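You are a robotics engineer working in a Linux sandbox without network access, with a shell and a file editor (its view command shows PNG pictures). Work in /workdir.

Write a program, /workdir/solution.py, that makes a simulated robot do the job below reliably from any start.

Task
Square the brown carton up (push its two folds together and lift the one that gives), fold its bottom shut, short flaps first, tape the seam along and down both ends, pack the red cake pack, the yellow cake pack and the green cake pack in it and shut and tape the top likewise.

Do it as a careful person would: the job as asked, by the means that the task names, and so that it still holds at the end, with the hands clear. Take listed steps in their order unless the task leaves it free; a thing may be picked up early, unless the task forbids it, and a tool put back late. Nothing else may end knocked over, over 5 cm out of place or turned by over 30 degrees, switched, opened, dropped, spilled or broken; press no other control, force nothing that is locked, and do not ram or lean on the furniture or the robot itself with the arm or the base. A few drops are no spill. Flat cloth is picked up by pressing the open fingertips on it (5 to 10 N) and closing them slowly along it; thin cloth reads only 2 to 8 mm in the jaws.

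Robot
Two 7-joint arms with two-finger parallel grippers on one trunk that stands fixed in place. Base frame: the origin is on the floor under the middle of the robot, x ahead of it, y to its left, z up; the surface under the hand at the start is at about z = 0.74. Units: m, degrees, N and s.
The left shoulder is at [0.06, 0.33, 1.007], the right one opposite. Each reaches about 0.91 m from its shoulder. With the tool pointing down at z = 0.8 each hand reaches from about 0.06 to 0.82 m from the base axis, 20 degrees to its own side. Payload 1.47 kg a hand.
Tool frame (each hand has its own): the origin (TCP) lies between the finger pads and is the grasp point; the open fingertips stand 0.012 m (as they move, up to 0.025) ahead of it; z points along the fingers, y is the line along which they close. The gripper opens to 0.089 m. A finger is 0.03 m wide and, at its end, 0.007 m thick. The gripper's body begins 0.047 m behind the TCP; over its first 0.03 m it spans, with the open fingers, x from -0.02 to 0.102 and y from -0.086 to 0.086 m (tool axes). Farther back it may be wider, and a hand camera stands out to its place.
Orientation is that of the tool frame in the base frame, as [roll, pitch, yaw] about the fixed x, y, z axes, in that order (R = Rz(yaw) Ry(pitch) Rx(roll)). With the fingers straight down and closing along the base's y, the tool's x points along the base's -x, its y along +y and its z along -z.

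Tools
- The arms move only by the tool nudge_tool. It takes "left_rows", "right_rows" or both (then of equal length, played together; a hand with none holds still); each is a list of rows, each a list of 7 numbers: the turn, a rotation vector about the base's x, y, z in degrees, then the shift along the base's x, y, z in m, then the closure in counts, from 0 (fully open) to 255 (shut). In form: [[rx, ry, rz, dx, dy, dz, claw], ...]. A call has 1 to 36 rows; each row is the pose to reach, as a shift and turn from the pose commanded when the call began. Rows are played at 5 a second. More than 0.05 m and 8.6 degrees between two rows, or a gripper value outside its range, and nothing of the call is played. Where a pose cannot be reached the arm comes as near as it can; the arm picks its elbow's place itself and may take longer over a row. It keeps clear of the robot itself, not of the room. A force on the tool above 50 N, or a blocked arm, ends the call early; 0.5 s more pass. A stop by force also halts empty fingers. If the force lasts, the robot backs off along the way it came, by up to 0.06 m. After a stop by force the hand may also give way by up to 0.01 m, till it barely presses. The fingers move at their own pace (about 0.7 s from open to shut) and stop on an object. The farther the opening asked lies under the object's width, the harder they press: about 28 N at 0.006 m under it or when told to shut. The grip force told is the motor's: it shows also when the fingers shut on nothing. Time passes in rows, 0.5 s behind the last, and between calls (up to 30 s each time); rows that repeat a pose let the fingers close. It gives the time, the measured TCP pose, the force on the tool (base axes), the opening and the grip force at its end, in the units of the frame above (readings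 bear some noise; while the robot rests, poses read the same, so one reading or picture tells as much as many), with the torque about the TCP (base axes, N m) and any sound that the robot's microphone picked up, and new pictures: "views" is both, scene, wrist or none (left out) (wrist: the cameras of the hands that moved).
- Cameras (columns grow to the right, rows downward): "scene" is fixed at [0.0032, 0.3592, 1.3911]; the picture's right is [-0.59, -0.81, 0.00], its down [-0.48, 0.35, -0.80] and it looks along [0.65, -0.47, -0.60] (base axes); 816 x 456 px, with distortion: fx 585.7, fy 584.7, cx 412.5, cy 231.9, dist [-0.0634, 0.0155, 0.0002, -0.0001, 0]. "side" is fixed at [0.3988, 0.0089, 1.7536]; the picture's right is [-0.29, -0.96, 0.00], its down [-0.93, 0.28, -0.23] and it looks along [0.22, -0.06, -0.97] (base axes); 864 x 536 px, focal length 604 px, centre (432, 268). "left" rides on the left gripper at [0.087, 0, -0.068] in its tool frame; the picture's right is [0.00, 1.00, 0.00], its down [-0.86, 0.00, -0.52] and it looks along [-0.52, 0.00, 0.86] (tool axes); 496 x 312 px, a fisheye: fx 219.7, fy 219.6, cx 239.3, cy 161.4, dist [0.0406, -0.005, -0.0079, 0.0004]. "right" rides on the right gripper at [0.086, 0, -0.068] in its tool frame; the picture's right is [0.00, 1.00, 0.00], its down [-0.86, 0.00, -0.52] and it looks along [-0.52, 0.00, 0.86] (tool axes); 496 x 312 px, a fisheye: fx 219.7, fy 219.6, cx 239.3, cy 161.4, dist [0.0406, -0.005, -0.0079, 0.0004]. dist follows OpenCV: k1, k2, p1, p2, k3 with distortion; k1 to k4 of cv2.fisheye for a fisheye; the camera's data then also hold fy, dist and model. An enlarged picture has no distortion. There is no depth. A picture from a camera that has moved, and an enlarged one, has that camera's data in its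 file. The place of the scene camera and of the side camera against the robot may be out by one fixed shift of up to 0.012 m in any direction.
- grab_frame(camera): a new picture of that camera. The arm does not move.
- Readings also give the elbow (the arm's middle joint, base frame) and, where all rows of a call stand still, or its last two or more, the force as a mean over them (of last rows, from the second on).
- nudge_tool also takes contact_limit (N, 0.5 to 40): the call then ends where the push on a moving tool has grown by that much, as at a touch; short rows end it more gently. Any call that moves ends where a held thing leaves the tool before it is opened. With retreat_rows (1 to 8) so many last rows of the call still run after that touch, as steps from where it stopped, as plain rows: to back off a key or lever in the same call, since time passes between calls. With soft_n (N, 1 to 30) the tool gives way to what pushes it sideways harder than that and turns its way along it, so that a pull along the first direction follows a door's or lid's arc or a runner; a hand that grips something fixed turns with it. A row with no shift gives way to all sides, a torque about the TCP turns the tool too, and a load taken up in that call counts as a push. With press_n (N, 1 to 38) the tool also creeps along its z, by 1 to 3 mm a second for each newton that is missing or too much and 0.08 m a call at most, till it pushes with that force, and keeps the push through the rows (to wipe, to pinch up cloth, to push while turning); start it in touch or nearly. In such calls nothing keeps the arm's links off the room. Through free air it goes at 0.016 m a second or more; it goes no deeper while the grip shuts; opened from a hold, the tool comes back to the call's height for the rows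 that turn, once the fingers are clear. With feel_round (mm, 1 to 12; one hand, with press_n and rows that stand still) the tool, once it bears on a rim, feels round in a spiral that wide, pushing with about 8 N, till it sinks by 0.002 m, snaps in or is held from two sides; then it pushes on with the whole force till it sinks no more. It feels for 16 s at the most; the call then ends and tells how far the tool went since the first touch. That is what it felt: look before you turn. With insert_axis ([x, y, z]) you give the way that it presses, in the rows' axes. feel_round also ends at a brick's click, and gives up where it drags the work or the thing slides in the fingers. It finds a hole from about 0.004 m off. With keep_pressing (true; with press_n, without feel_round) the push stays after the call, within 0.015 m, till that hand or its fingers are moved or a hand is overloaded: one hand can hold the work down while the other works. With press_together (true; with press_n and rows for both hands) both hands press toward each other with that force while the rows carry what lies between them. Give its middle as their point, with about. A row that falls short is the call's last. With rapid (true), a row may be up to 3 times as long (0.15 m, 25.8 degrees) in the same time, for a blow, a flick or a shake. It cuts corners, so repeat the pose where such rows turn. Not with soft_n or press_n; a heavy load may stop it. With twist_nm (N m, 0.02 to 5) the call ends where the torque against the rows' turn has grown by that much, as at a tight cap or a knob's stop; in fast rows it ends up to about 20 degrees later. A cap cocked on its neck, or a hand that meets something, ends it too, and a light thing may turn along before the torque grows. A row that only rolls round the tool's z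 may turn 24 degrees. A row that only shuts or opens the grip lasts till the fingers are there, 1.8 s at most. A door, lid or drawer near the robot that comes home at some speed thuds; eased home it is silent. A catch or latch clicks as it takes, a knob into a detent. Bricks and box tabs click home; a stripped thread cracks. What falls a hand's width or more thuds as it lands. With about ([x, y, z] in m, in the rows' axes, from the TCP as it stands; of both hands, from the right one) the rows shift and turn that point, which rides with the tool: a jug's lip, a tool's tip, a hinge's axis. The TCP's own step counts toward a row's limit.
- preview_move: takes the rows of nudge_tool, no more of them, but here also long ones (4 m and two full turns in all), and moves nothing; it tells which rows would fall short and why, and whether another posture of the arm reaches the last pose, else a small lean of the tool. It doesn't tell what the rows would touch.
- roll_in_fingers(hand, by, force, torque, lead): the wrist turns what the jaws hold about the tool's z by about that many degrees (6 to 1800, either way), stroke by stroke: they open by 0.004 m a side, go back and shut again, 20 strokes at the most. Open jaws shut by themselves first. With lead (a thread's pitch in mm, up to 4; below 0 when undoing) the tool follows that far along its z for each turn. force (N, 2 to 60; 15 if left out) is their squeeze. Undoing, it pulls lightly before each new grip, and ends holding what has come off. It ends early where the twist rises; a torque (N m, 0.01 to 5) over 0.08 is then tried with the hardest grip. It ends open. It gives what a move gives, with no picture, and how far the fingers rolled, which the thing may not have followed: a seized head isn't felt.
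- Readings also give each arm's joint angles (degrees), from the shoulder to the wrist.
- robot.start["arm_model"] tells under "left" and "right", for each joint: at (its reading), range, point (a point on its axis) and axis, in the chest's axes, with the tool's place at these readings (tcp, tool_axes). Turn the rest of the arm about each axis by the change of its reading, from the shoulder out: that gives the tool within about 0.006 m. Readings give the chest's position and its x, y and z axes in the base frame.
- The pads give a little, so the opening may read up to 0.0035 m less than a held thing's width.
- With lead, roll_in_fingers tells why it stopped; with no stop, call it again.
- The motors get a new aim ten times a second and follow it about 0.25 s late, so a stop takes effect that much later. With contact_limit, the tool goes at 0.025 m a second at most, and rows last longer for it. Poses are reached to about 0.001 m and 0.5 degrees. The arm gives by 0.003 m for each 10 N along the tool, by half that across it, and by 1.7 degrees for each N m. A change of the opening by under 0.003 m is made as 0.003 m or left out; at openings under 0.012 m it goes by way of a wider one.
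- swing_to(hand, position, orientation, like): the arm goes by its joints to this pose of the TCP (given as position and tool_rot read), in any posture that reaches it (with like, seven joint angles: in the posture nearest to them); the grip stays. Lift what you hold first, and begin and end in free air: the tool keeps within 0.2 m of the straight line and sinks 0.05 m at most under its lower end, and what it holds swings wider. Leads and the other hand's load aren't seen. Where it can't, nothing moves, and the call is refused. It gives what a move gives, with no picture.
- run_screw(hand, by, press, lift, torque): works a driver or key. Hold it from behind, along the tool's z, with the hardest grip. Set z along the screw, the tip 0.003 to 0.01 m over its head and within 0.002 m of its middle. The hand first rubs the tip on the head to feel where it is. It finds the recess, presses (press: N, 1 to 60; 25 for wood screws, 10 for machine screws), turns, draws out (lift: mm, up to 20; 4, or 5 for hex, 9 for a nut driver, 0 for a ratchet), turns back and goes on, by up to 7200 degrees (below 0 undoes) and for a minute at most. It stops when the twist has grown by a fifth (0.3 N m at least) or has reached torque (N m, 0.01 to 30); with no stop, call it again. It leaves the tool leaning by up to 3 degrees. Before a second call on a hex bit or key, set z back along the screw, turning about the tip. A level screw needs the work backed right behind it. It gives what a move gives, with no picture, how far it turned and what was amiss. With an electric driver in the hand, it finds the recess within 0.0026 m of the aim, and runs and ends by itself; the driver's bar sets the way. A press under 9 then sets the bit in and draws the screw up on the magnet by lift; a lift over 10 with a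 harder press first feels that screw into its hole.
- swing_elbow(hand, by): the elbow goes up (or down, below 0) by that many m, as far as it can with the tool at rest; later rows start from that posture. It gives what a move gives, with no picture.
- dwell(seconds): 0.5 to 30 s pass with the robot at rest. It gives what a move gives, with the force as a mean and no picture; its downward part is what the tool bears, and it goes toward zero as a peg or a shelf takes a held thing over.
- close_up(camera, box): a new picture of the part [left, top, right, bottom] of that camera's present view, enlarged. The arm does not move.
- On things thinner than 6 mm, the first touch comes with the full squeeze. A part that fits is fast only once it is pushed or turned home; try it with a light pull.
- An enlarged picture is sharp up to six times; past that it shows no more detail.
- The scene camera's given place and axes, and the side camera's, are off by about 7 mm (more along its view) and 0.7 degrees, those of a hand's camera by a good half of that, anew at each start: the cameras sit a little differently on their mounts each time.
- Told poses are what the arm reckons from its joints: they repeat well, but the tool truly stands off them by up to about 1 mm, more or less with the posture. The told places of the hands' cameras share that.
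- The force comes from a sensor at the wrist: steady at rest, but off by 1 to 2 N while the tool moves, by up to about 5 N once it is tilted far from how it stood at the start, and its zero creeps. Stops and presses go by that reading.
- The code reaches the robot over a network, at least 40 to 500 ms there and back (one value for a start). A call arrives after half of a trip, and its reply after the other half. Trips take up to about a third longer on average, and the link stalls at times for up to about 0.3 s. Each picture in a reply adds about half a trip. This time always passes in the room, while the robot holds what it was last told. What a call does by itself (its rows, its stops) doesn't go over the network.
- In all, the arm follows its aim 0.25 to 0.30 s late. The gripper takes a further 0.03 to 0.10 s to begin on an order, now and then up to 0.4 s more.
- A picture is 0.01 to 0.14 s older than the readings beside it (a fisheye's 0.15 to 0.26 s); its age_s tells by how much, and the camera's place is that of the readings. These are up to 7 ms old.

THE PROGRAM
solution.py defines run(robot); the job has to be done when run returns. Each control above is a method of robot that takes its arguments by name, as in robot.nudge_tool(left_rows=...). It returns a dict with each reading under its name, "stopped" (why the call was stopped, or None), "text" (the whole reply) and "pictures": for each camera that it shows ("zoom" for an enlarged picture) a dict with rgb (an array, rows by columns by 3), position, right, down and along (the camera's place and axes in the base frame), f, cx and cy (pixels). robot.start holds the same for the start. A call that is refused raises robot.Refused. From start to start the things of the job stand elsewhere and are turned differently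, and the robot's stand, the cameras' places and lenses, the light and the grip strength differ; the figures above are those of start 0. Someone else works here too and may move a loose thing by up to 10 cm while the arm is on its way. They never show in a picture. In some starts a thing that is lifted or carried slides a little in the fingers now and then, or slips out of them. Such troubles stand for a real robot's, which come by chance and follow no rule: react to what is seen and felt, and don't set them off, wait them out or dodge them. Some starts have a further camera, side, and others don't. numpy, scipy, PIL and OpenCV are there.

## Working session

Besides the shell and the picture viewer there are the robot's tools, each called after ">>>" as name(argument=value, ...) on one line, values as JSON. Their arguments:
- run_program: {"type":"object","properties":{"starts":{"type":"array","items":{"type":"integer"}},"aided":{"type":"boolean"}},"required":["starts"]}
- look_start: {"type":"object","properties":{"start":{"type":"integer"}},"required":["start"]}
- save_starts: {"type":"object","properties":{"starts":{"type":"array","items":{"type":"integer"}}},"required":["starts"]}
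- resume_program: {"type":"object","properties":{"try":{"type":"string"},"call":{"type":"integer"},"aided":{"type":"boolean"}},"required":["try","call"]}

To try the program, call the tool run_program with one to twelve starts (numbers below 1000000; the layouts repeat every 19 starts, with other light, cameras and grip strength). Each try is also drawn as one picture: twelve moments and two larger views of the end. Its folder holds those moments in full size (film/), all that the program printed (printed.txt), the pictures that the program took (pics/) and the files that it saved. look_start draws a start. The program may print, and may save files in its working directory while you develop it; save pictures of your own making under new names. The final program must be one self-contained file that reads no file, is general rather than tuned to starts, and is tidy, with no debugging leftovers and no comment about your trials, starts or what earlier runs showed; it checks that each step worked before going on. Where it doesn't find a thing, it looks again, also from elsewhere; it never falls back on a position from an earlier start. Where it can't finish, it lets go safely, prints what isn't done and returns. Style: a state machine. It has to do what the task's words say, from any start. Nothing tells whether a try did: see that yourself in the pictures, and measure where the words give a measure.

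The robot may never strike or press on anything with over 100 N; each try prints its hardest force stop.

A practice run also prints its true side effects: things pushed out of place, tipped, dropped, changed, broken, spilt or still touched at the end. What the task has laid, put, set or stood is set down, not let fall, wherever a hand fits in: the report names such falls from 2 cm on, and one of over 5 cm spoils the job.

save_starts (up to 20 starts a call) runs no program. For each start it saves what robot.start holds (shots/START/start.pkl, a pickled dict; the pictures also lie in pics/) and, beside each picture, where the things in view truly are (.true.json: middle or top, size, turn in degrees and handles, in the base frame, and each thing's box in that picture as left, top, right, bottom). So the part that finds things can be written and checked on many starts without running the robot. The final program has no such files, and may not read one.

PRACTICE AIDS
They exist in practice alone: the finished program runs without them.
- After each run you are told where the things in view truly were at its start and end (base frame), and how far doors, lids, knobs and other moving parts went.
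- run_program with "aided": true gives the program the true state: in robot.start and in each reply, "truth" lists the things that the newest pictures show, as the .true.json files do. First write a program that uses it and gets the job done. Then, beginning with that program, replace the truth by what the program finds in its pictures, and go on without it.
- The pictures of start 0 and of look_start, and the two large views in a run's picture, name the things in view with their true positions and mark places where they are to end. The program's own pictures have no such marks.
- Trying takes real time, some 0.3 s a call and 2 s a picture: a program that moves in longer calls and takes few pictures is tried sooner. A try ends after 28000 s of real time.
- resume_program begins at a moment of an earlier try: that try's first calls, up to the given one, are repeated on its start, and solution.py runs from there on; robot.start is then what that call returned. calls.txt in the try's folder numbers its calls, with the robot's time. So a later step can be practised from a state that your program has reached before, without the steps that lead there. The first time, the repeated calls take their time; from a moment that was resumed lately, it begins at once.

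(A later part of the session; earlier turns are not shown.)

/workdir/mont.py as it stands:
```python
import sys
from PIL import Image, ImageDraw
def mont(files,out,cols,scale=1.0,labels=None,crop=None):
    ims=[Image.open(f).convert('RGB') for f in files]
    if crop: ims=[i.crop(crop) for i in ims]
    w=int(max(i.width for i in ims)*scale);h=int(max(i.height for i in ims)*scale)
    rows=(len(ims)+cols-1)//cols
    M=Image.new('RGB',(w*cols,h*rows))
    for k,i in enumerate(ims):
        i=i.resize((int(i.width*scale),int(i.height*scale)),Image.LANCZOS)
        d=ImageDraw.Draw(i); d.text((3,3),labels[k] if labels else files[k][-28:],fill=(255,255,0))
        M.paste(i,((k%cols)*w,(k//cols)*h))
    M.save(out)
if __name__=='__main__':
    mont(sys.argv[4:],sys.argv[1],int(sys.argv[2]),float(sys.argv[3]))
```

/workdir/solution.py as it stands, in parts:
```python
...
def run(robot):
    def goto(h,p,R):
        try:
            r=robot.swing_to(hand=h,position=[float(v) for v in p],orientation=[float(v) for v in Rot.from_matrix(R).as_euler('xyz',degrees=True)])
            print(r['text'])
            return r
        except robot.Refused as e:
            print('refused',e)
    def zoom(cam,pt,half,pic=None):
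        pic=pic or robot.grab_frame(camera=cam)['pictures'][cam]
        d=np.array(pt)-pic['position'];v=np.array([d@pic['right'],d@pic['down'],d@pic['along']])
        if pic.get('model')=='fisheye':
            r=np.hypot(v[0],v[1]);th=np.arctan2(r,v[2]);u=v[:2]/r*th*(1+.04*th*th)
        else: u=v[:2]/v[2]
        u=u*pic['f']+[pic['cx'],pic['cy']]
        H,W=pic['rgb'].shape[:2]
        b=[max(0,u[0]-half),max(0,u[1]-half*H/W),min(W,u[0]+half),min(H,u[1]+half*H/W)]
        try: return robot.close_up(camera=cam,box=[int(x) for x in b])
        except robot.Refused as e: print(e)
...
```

View /workdir/v/a.png

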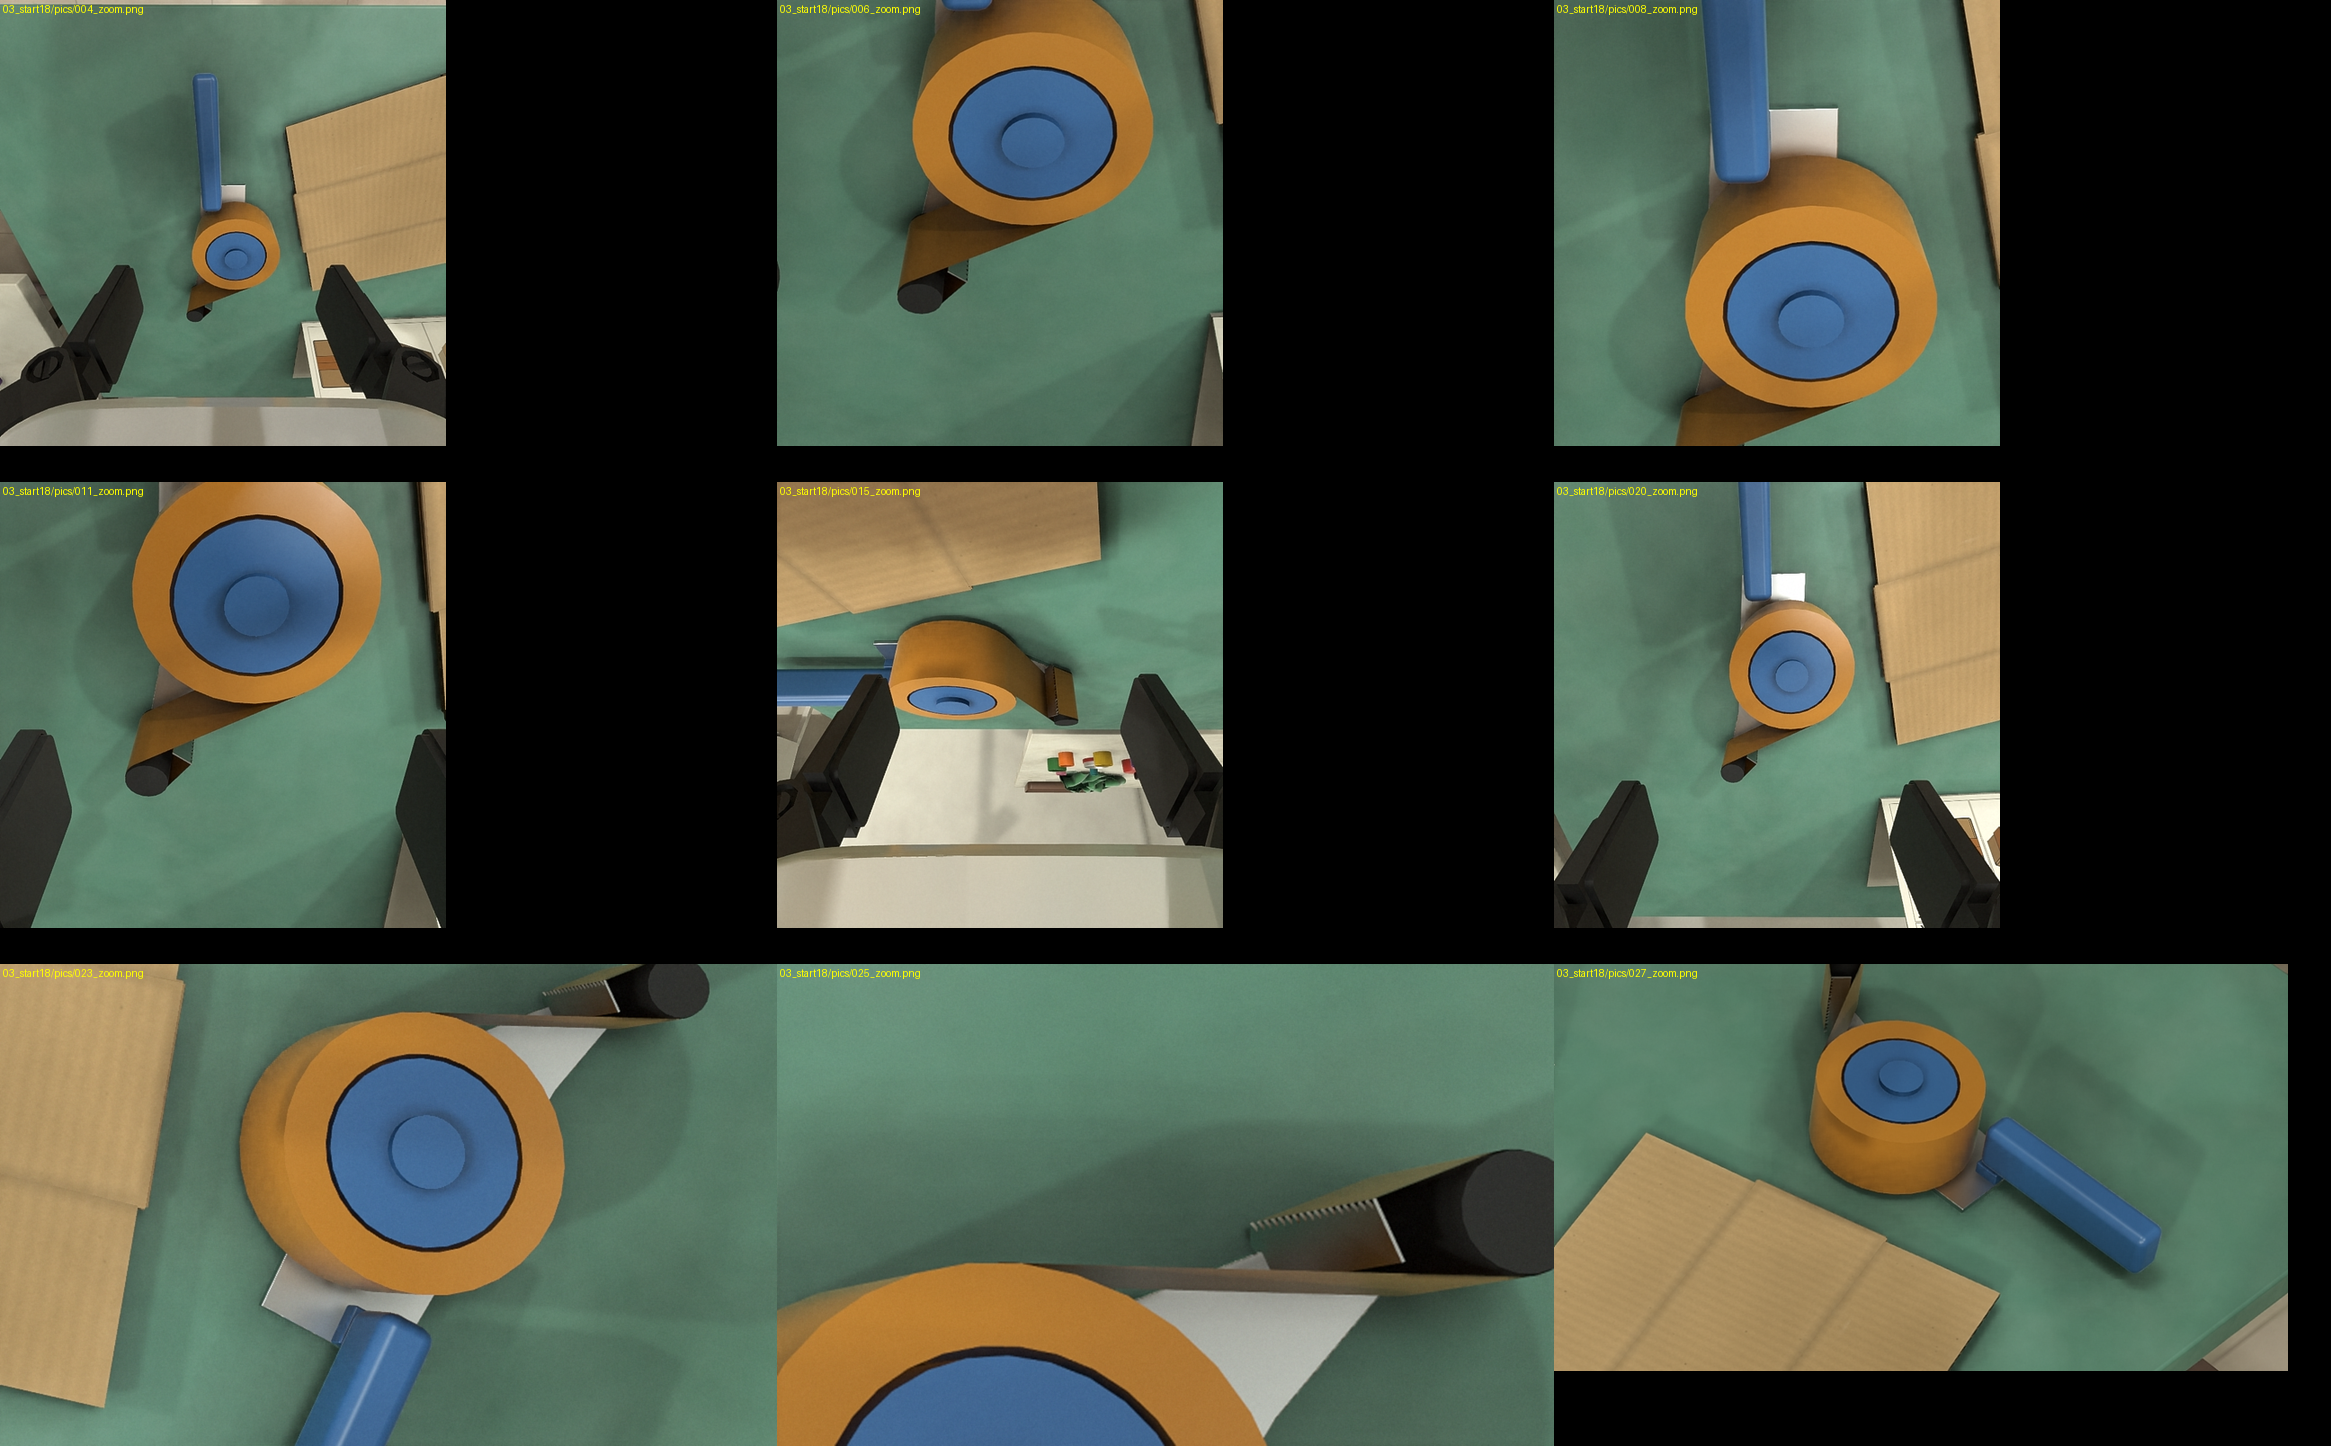

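```bash
cd /workdir; cat > cam.py <<'E'
import numpy as np, json, cv2, pickle
from PIL import Image, ImageDraw
def load(path):
    path=path.replace('.png','').replace('.json','')
    d=json.load(open(path+'.json'))
    for k in ('position','right','down','along'): d[k]=np.array(d[k],float)
    d['rgb']=np.array(Image.open(path+'.png').convert('RGB'))
    return d
def project(pic,P):
    P=np.asarray(P,float); d=P-pic['position']
    x,y,z=d@pic['right'],d@pic['down'],d@pic['along']
    k=pic.get('dist')
    if pic.get('model')=='fisheye':
        r=np.hypot(x,y)+1e-12;t=np.arctan2(r,z);t2=t*t
        s=t*(1+t2*(k[0]+t2*(k[1]+t2*(k[2]+t2*k[3]))))/r;u,v=x*s,y*s
    else:
        z=np.where(z>1e-3,z,np.nan);u,v=x/z,y/z
        if k is not None:
            r2=u*u+v*v;s=1+r2*(k[0]+r2*(k[1]+r2*k[4]))
            u,v=u*s+2*k[2]*u*v+k[3]*(r2+2*u*u),v*s+k[2]*(r2+2*v*v)+2*k[3]*u*v
    return np.stack([u*pic['f']+pic['cx'],v*pic.get('fy',pic['f'])+pic['cy']],-1)
def ray(pic,uv):
    uv=np.asarray(uv,float).reshape(-1,1,2)
    K=np.array([[pic['f'],0,pic['cx']],[0,pic.get('fy',pic['f']),pic['cy']],[0,0,1]])
    k=pic.get('dist')
    if pic.get('model')=='fisheye': n=cv2.fisheye.undistortPoints(uv,K,np.array(k,float))
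    else: n=cv2.undistortPoints(uv,K,None if k is None else np.array(k,float))
    n=n.reshape(-1,2); d=n[:,:1]*pic['right']+n[:,1:]*pic['down']+pic['along']
    return d/np.linalg.norm(d,axis=1,keepdims=True)
def back(pic,uv,z):
    d=ray(pic,uv);return pic['position']+d*((z-pic['position'][2])/d[:,2])[:,None]
def plane(pic,o,eu,ev,ur,vr,res,grid=None):
    u=np.arange(ur[0],ur[1],res);v=np.arange(vr[1],vr[0],-res)
    U,V=np.meshgrid(u,v);P=np.array(o)+U[...,None]*np.array(eu)+V[...,None]*np.array(ev)
    q=np.nan_to_num(project(pic,P),nan=-9).astype(np.float32)
    im=cv2.remap(pic['rgb'],q[...,0],q[...,1],cv2.INTER_CUBIC)
    if grid:
        ov=im.copy()
        for a in np.arange(np.ceil(ur[0]/grid)*grid,ur[1],grid):
            c=int(round((a-ur[0])/res));cv2.line(ov,(c,0),(c,im.shape[0]),(255,255,255),1)
        for a in np.arange(np.ceil(vr[0]/grid)*grid,vr[1],grid):
            c=int(round((vr[1]-a)/res));cv2.line(ov,(0,c),(im.shape[1],c),(255,255,255),1)
        im=cv2.addWeighted(im,.75,ov,.25,0)
        for a in np.arange(np.ceil(ur[0]/grid)*grid,ur[1],grid):
            cv2.putText(im,'%d'%round(a*1000),(int((a-ur[0])/res)+1,10),0,.35,(255,255,0),1)
        for a in np.arange(np.ceil(vr[0]/grid)*grid,vr[1],grid):
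            cv2.putText(im,'%d'%round(a*1000),(1,int((vr[1]-a)/res)-1),0,.35,(255,255,0),1)
    return im
def tri(pics,uvs):
    A=np.zeros((3,3));b=np.zeros(3)
    for p,uv in zip(pics,uvs):
        d=ray(p,uv)[0];M=np.eye(3)-np.outer(d,d);A+=M;b+=M@p['position']
    X=np.linalg.solve(A,b)
    return X,[float(np.linalg.norm(project(p,X)-uv)) for p,uv in zip(pics,uvs)]
def save(im,f): Image.fromarray(im).save(f)
E
python3 - <<'E'
from cam import *
g=np.array([0.677,-0.544,0]);a=np.radians(1);eu=[np.cos(a),np.sin(a),0];ev=[-np.sin(a),np.cos(a),0]
ims=[]
for n,z in (('004',.794),('020',.794),('011',.794)):
    p=load(f'runs/003_start18/pics/{n}_zoom');print({k:v for k,v in p.items() if k!='rgb'})
    ims.append(plane(p,g+[0,0,z],eu,ev,(-.17,.17),(-.07,.075),.0003,.01))
save(np.vstack(ims),'v/a.png')
E
```

```text
{'position': array([ 0.5329, -0.5442,  1.0169]), 'right': array([-0.0034,  1.    ,  0.0024]), 'down': array([0.8556, 0.0016, 0.5176]), 'along': array([ 0.5176,  0.0038, -0.8556]), 'f': 259.9, 'cx': 250.8, 'cy': 255.8, 'age_s': 0.201}
{'position': array([ 0.6137, -0.55  ,  1.0469]), 'right': array([-0.0023,  1.    , -0.0014]), 'down': array([0.8552, 0.0027, 0.5183]), 'along': array([ 0.5183,  0.    , -0.8552]), 'f': 349.1, 'cx': 238.9, 'cy': 279.9, 'age_s': 0.187}
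{'position': array([ 0.6331, -0.5441,  0.9665]), 'right': array([-0.0026,  1.    ,  0.0016]), 'down': array([0.8543, 0.0014, 0.5199]), 'along': array([ 0.5199,  0.0027, -0.8543]), 'f': 488.9, 'cx': 251.5, 'cy': 202.3, 'age_s': 0.195}
```

View /workdir/v/a.png

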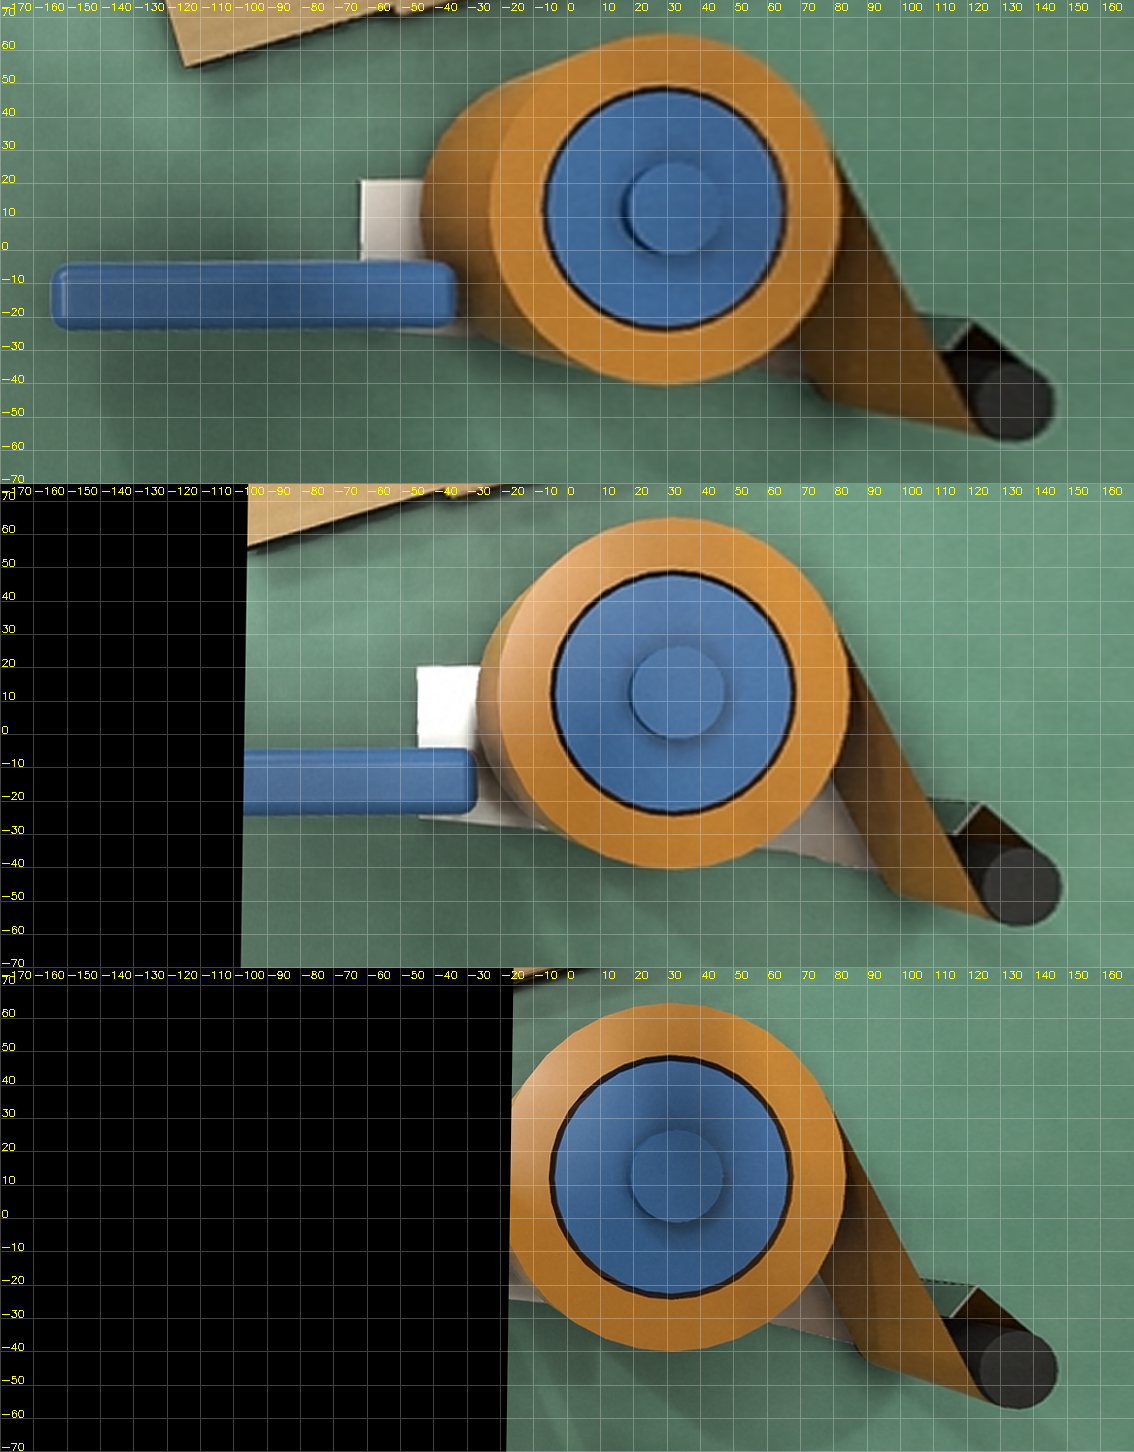

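```bash
cd /workdir; mkdir -p dev; cat > dev/base0.py <<'E'
import numpy as np, json, cv2
from scipy.spatial.transform import Rotation as Rot
X,Y,Z=np.eye(3)
HANDS=('left','right')
def unit(v):
    v=np.asarray(v,float);return v/np.linalg.norm(v)
def frame(z,xhint):
    z=unit(z);x=np.array(xhint,float);x=unit(x-z*(x@z))
    return np.column_stack([x,np.cross(z,x),z])
def rot(axis,deg): return Rot.from_rotvec(unit(axis)*np.radians(deg)).as_matrix()
def heading(deg): return np.array([np.cos(np.radians(deg)),np.sin(np.radians(deg)),0.])
def project(pic,P):
    P=np.asarray(P,float); d=P-pic['position']
    x,y,z=d@pic['right'],d@pic['down'],d@pic['along']
    k=pic.get('dist')
    if pic.get('model')=='fisheye':
        r=np.hypot(x,y)+1e-12;t=np.arctan2(r,z);t2=t*t
        s=t*(1+t2*(k[0]+t2*(k[1]+t2*(k[2]+t2*k[3]))))/r;u,v=x*s,y*s
    else:
        z=np.where(z>1e-3,z,np.nan);u,v=x/z,y/z
        if k is not None:
            r2=u*u+v*v;s=1+r2*(k[0]+r2*(k[1]+r2*k[4]))
            u,v=u*s+2*k[2]*u*v+k[3]*(r2+2*u*u),v*s+k[2]*(r2+2*v*v)+2*k[3]*u*v
    return np.stack([u*pic['f']+pic['cx'],v*pic.get('fy',pic['f'])+pic['cy']],-1)
class Bot:
    def __init__(s,robot):
        s.r=robot;s.last=robot.start;s.cmd={};s.claw={};s.truth={};s.n=0;s.cams=dict(robot.start.get('pictures') or {})
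        s.take(robot.start)
        for h in HANDS:
            s.cmd[h]=s.pose(h);s.claw[h]=int(np.clip(round((0.0888-s.last[h+'_width'])/0.0888*255),0,255))
    def take(s,r):
        if 'left_position' in r: s.last=r
        for t in r.get('truth') or []: s.truth[t['name'].replace('brown carton ','')]=t
        s.fresh=[t['name'].replace('brown carton ','') for t in r.get('truth') or []]
        for c,p in (r.get('pictures') or {}).items(): s.cams[c]=p
        return r
    def call(s,name,**k):
        s.n+=1
        return s.take(getattr(s.r,name)(**k))
    def pose(s,h):
        return np.array(s.last[h+'_position'],float),Rot.from_euler('xyz',s.last[h+'_tool_rot'],degrees=True).as_matrix()
    def swing(s,h,p,R,like=None):
        k={} if like is None else {'like':[float(v) for v in like]}
        r=s.call('swing_to',hand=h,position=[float(v) for v in p],orientation=[float(v) for v in Rot.from_matrix(R).as_euler('xyz',degrees=True)],**k)
        s.cmd[h]=(np.array(p,float),R) if not r['stopped'] else s.pose(h)
        return r
    def path(s,left=None,right=None,v=0.15,w=35,**opt):
        """waypoints: (p,R,claw) with None = keep; both lists the same length"""
        ways={h:x for h,x in (('left',left),('right',right)) if x}
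        cur={h:(*s.cmd[h],s.claw[h]) for h in ways};rows={h:[] for h in ways}
        for i in range(max(map(len,ways.values()))):
            tg={};n=1
            for h,x in ways.items():
                a=cur[h];b=list(x[min(i,len(x)-1)])+[None]*2
                b=[a[j] if b[j] is None else b[j] for j in range(3)];b[0]=np.array(b[0],float);tg[h]=b
                ang=np.degrees(Rot.from_matrix(b[1]@a[1].T).magnitude())
                n=max(n,int(np.ceil(np.linalg.norm(b[0]-a[0])/min(v/5,.048)-1e-6)),int(np.ceil(ang/min(w/5,8.3)-1e-6)))
            for h,b in tg.items():
                a=cur[h];rv=Rot.from_matrix(b[1]@a[1].T).as_rotvec()
                for j in range(1,n+1):
                    f=j/n;rows[h].append((a[0]+f*(b[0]-a[0]),Rot.from_rotvec(f*rv).as_matrix()@a[1],a[2]+f*(b[2]-a[2])))
                cur[h]=b
        N=len(next(iter(rows.values())))
        for i in range(0,N,36):
            k={}
            for h in rows:
                p0,R0=s.cmd[h]
                k[h+'_rows']=[[*map(float,Rot.from_matrix(R@R0.T).as_rotvec(degrees=True)),*map(float,p-p0),int(round(c))] for p,R,c in rows[h][i:i+36]]
            r=s.call('nudge_tool',**k,**opt)
            for h in rows:
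                p,R,c=rows[h][i:i+36][-1];s.claw[h]=int(round(c))
                s.cmd[h]=s.pose(h) if r['stopped'] or 'press_n' in opt or 'soft_n' in opt else (p,R)
                e=np.linalg.norm(s.pose(h)[0]-p)
                if e>.005 and not r['stopped']: print('  off',h,round(e,4),r['text'][:200])
            if r['stopped']:
                print('  stopped:',r['stopped']);break
        return r
    def go(s,h,p=None,R=None,c=None,**k): return s.path(**{h:[(p,R,c)]},**k)
    def shift(s,h,d,**k): return s.go(h,s.cmd[h][0]+np.array(d,float),**k)
    def grab(s,cam): return s.call('grab_frame',camera=cam)['pictures'][cam]
    def zoom(s,cam,pt,size,fresh=False):
        pic=s.grab(cam) if fresh or cam not in s.cams else s.cams[cam]
        u=project(pic,pt);half=size/2/np.linalg.norm(np.array(pt)-pic['position'])*pic['f']
        H,W=pic['rgb'].shape[:2]
        b=[max(0,u[0]-half*W/H),max(0,u[1]-half),min(W,u[0]+half*W/H),min(H,u[1]+half)]
        try: return s.call('close_up',camera=cam,box=[int(x) for x in b])['pictures']['zoom']
        except s.r.Refused as e: print(e)
    def show(s,tag=''):
        r=s.last
        print(f"[{s.n}] {tag} t={r['time_s']}",*[f"{h[0].upper()} {r[h+'_position']} F{r[h+'_force']} w{r[h+'_width']} g{r[h+'_finger_force']}" for h in HANDS],r.get('sound') or '')
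    def joints(s): print('    q',*[s.last[h+'_joint angles'] for h in HANDS])
    def state(s):
        T=s.truth;c=T.get('brown carton')
        print('    carton',c and (c['centre'],c['yaw'],c['tilt'],'*' if 'brown carton' in s.fresh else 'old'),{''.join(x[0] for x in n.split()):T[n]['now'] for n in sorted(s.fresh) if 'now' in T[n]})
E
cat > dev/e1.py <<'E'
def run(robot):
    b=Bot(robot)
    b.go('right',[0.42,-0.15,1.0],frame(-Z,-X))
    b.swing('left',[0.42,0.10,0.95],frame([0,-1,-.3],Z))
    b.joints()
    for c in (0,60,95,130,200,235,255):
        r=b.go('right',c=c);r=b.go('right',c=c);b.show(c)
    print(r['text']);print(list(r.keys()))
    b.swing('right',[0.42,-0.10,0.93],frame(-Z,-Y))
    for c in (0,95,255):
        r=b.go('right',c=c);b.zoom('left',[0.42,-0.1,1.0],.25,True)
    b.go('right',None,frame(-Z,X),0)
    b.zoom('left',[0.42,-0.1,1.0],.25,True)
    b.zoom('left',[0.42,-0.1,1.1],.45,True)
    b.go('right',[0.42,0.0,0.93],frame(-Z,X),0) if False else None
    b.go('left',[0.42,0.35,1.05])
    b.go('right',[0.43,0.0,0.80],None,0)
    for c in (0,95,180,255):
        b.go('right',[0.43,0.0,0.775],None,c)
        b.go('right',[0.43,0.0,0.74],v=.01,contact_limit=3);b.show('touch %d'%c)
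        b.shift('right',[0,0,.02])
E
cat > mk.sh <<'E'
#!/bin/bash
cd /workdir; cat $(for f in "$@"; do echo dev/$f.py; done) > solution.py; python3 -m py_compile solution.py
E
chmod +x mk.sh; ./mk.sh base0 e1
```

```text
(no output)
```

>>> run_program(starts=[9], aided=true)

```text
start 9: the program ran to its end; ended at 51 s after 45 calls; force stops 0; side effects: none; picture: runs/004_start9/film.png
truly, at the start (base frame, m): red cake pack middle [0.452, 0.172, 0.759], turned -117.0 degrees; brown carton inside top [0.651, -0.047, 0.823], turned -88.0 degrees; yellow cake pack middle [0.597, 0.147, 0.759], turned 83.0 degrees; green cake pack middle [0.678, 0.295, 0.759], turned 162.0 degrees; brown carton back bottom flap middle [0.61, -0.209, 0.751], turned to 0.0 degrees (shut 90.0, open 0.0); brown carton left bottom flap middle [0.607, -0.024, 0.748], turned to 0.0 degrees (shut 90.0, open 0.0); brown carton front bottom flap middle [0.604, -0.049, 0.742], turned to 0.0 degrees (shut 90.0, open 0.0); brown carton right bottom flap middle [0.615, -0.234, 0.745], turned to -0.0 degrees (shut 90.0, open 0.0)
truly, at the end (base frame, m): brown carton middle [0.69, -0.046, 0.742], turned -88.0 degrees; red cake pack middle [0.452, 0.172, 0.759], turned -117.0 degrees; brown carton inside top [0.651, -0.047, 0.823], turned -88.0 degrees; yellow cake pack middle [0.597, 0.147, 0.759], turned 83.0 degrees; green cake pack middle [0.678, 0.295, 0.759], turned 162.0 degrees; brown carton left bottom flap middle [0.607, -0.024, 0.748], turned to 0.0 degrees (shut 90.0, open 0.0); brown carton front bottom flap middle [0.604, -0.049, 0.742], turned to 0.0 degrees (shut 90.0, open 0.0); brown carton left wall middle [0.689, -0.021, 0.748], turned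 to 2.0 degrees (shut 90.0, open 0.0); brown carton back bottom flap middle [0.61, -0.209, 0.751], turned to 0.0 degrees (shut 90.0, open 0.0); brown carton right bottom flap middle [0.615, -0.234, 0.745], turned to -0.0 degrees (shut 90.0, open 0.0); brown carton back wall middle [0.696, -0.206, 0.751], turned to 178.0 degrees (shut 90.0, open 0.0); brown carton left top flap middle [0.772, -0.018, 0.748], turned to 0.0 degrees (shut 90.0, open 0.0); brown carton front top flap middle [0.777, -0.043, 0.742], turned to 0.0 degrees (shut 90.0, open 0.0); brown carton right wall middle [0.697, -0.231, 0.745], turned to 2.0 degrees (shut 90.0, open 0.0); brown carton back top flap middle [0.783, -0.203, 0.751], turned to 0.0 degrees (shut 90.0, open 0.0); brown carton right top flap middle [0.78, -0.228, 0.745], turned to -0.0 degrees (shut 90.0, open 0.0)
truly, parts that move: brown carton back bottom flap turns from 90 (shut) to 0 (open) degrees: 0 at the start, 0 to 0 on the way, 0 at the end; brown carton left bottom flap turns from 90 (shut) to 0 (open) degrees: 0 at the start, 0 to 0 on the way, 0 at the end; brown carton front bottom flap turns from 90 (shut) to 0 (open) degrees: 0 at the start, 0 to 0 on the way, 0 at the end; brown carton right bottom flap turns from 90 (shut) to 0 (open) degrees: -0 at the start, -0 to -0 on the way, -0 at the end; brown carton back wall turns from 90 (shut) to 0 (open) degrees: 178 at the start, 178 to 178 on the way, 178 at the end; brown carton right wall turns from 90 (shut) to 0 (open) degrees: 2 at the start, 2 to 2 on the way, 2 at the end; brown carton left wall turns from 90 (shut) to 0 (open) degrees: 2 at the start, 2 to 2 on the way, 2 at the end; brown carton back top flap turns from 90 (shut) to 0 (open) degrees: 0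 at the start, 0 to 0 on the way, 0 at the end
202, 0.1004, 0.9494]
left_tool_rot: [-179.4, -73.3, -90.7]
left_force: [0.2, -0.2, -0.1]
left_mean force: [0.15, -0.13, -0.17]
left_torque: [0.01, -0.08, -0.03]
left_width: 0.0887
left_finger_force: 0.0
left_joint angles: [93.4, -57.8, -84.9, 150.0, 32.3, 29.2, -111.9]
left_elbow: [0.127, 0.5719, 1.1669]
right_position: [0.4199, -0.1505, 1.0001]
right_tool_rot: [180.0, 0.0, -180.0]
right_force: [-0.1, 0.1, -0.3]
right_mean force: [-0.06, 0.14, -0.25]
right_torque: [-0.02, -0.02, 0.0]
right_width: 0.0
right_finger_force: 17.8
right_joint angles: [58.6, -16.2, -28.9, 126.0, -8.4, 68.5, -146.3]
right_elbow: [0.0621, -0.3761, 1.3009]
right joints allow a turn about the tool's z of: [330.0, -30.0]
chest position: [0.0001, -0.0, 1.0071]
chest axes: [[1.0, 0.0, 0.0], [0.0, 1.0, 0.0], [0.0, 0.0, 1.0]]
['stopped', 'text', 'time_s', 'left_position', 'left_tool_rot', 'left_force', 'left_mean force', 'left_torque', 'left_width', 'left_finger_force', 'left_joint angles', 'left_elbow', 'right_position', 'right_tool_rot', 'right_force', 'right_mean force', 'right_torque', 'right_width', 'right_finger_force', 'right_joint angles', 'right_elbow', "right joints allow a turn about the tool's z of", 'chest position', 'chest axes', 'truth', 'pictures']
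  stopped: stopped in row 14 (right hand): the force on the tool changed by as much as was asked; the commanded pose now lies on the row's line, as far along as the tool got
[35] touch 0 t=37.8 L [0.4198, 0.3499, 1.0498] F[0.2, -0.1, -0.2] w0.0887 g0.1 R [0.4303, -0.0004, 0.7522] F[-0.1, 0.2, 0.3] w0.0887 g0.0 
  stopped: stopped in row 9 (right hand): the force on the tool changed by as much as was asked; the commanded pose now lies on the row's line, as far along as the tool got
[38] touch 95 t=42.3 L [0.4197, 0.3499, 1.0499] F[0.2, -0.1, -0.2] w0.0887 g0.0 R [0.4301, 0.0006, 0.762] F[-0.1, 0.4, 0.5] w0.0561 g0.1 
  stopped: stopped in row 7 (right hand): the force on the tool changed by as much as was asked; the commanded pose now lies on the row's line, as far along as the tool got
[41] touch 180 t=46.4 L [0.4198, 0.3499, 1.0498] F[0.3, -0.2, -0.1] w0.0887 g0.0 R [0.4296, -0.0001, 0.7653] F[-0.1, 0.0, 0.2] w0.0258 g0.1 
  stopped: stopped in row 7 (right hand): the force on the tool changed by as much as was asked; the commanded pose now lies on the row's line, as far along as the tool got
[44] touch 255 t=50.1 L [0.4197, 0.3499, 1.0498] F[0.2, -0.2, -0.3] w0.0887 g0.1 R [0.4304, 0.0003, 0.7644] F[0.0, 0.0, 0.4] w0.0 g17.7
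```

```bash
cd /workdir; d=$(ls -d runs/* | tail -1); head -12 $d/printed.txt; python3 mont.py v/a.png 3 1.2 $(ls $d/pics/*zoom.png)
```

```text
    q [93.5, -57.6, -84.7, 149.9, 32.3, 29.2, -111.7] [58.6, -16.3, -28.9, 126.0, -8.4, 68.5, -146.3]
[4] 0 t=5.2 L [0.4203, 0.1004, 0.9494] F[0.1, -0.1, -0.2] w0.0887 g0.0 R [0.4199, -0.1505, 1.0001] F[-0.1, 0.1, -0.2] w0.0887 g0.2 
[6] 60 t=7.0 L [0.4202, 0.1004, 0.9494] F[0.1, -0.2, -0.2] w0.0887 g0.1 R [0.4199, -0.1505, 1.0] F[0.0, 0.0, -0.1] w0.068 g0.1 
[8] 95 t=8.9 L [0.4202, 0.1004, 0.9494] F[0.2, -0.1, -0.2] w0.0887 g0.0 R [0.4199, -0.1505, 1.0] F[0.0, 0.1, -0.1] w0.0561 g0.0 
[10] 130 t=10.7 L [0.4203, 0.1004, 0.9494] F[0.1, -0.1, -0.1] w0.0887 g0.0 R [0.4199, -0.1505, 1.0] F[-0.1, 0.1, -0.1] w0.0439 g0.1 
[12] 200 t=12.7 L [0.4202, 0.1004, 0.9495] F[0.1, -0.2, -0.2] w0.0887 g0.1 R [0.4199, -0.1505, 1.0] F[0.0, 0.1, -0.4] w0.0187 g0.0 
[14] 235 t=14.5 L [0.4202, 0.1004, 0.9494] F[0.1, -0.2, -0.3] w0.0887 g0.0 R [0.4199, -0.1505, 1.0] F[-0.1, 0.2, -0.2] w0.0075 g0.1 
[16] 255 t=16.3 L [0.4202, 0.1004, 0.9494] F[0.2, -0.2, -0.1] w0.0887 g0.0 R [0.4199, -0.1505, 1.0001] F[-0.1, 0.1, -0.3] w0.0 g17.8 
time_s: 16.3
left_position: [0.4202, 0.1004, 0.9494]
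left_tool_rot: [-179.4, -73.3, -90.7]
left_force: [0.2, -0.2, -0.1]
```

View /workdir/v/a.png

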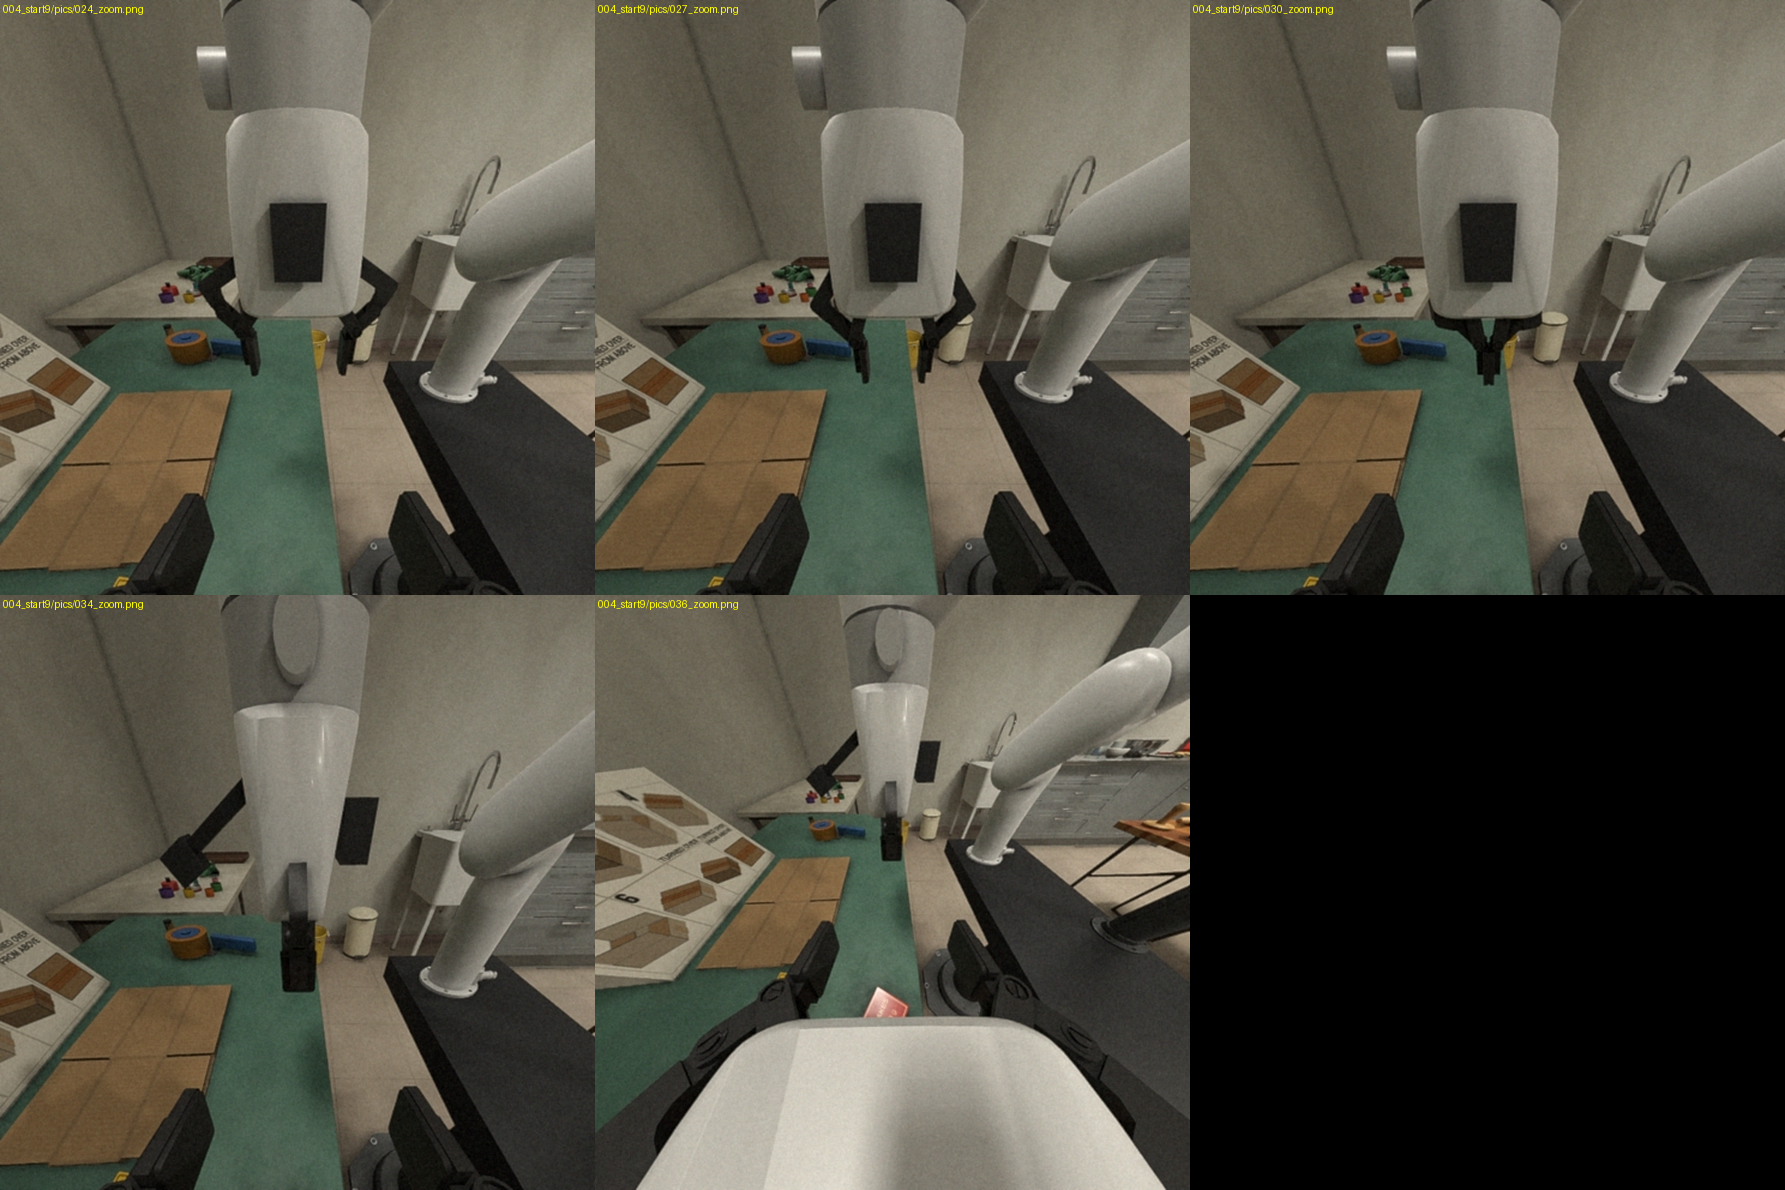

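```bash
cd /workdir
python3 - <<'E'
from cam import *
ims=[]
o=[0.42,-0.10,0.93]
for n in ('024','027','030','034'):
    p=load(f'runs/004_start9/pics/{n}_zoom')
    ims.append(plane(p,o,[-1,0,0],[0,0,1],(-.11,.10) if n=='034' else (-.1,.1),(-.04,.24),.0004,.01))
save(np.hstack(ims),'v/a.png')
E
```

```text
(no output)
```

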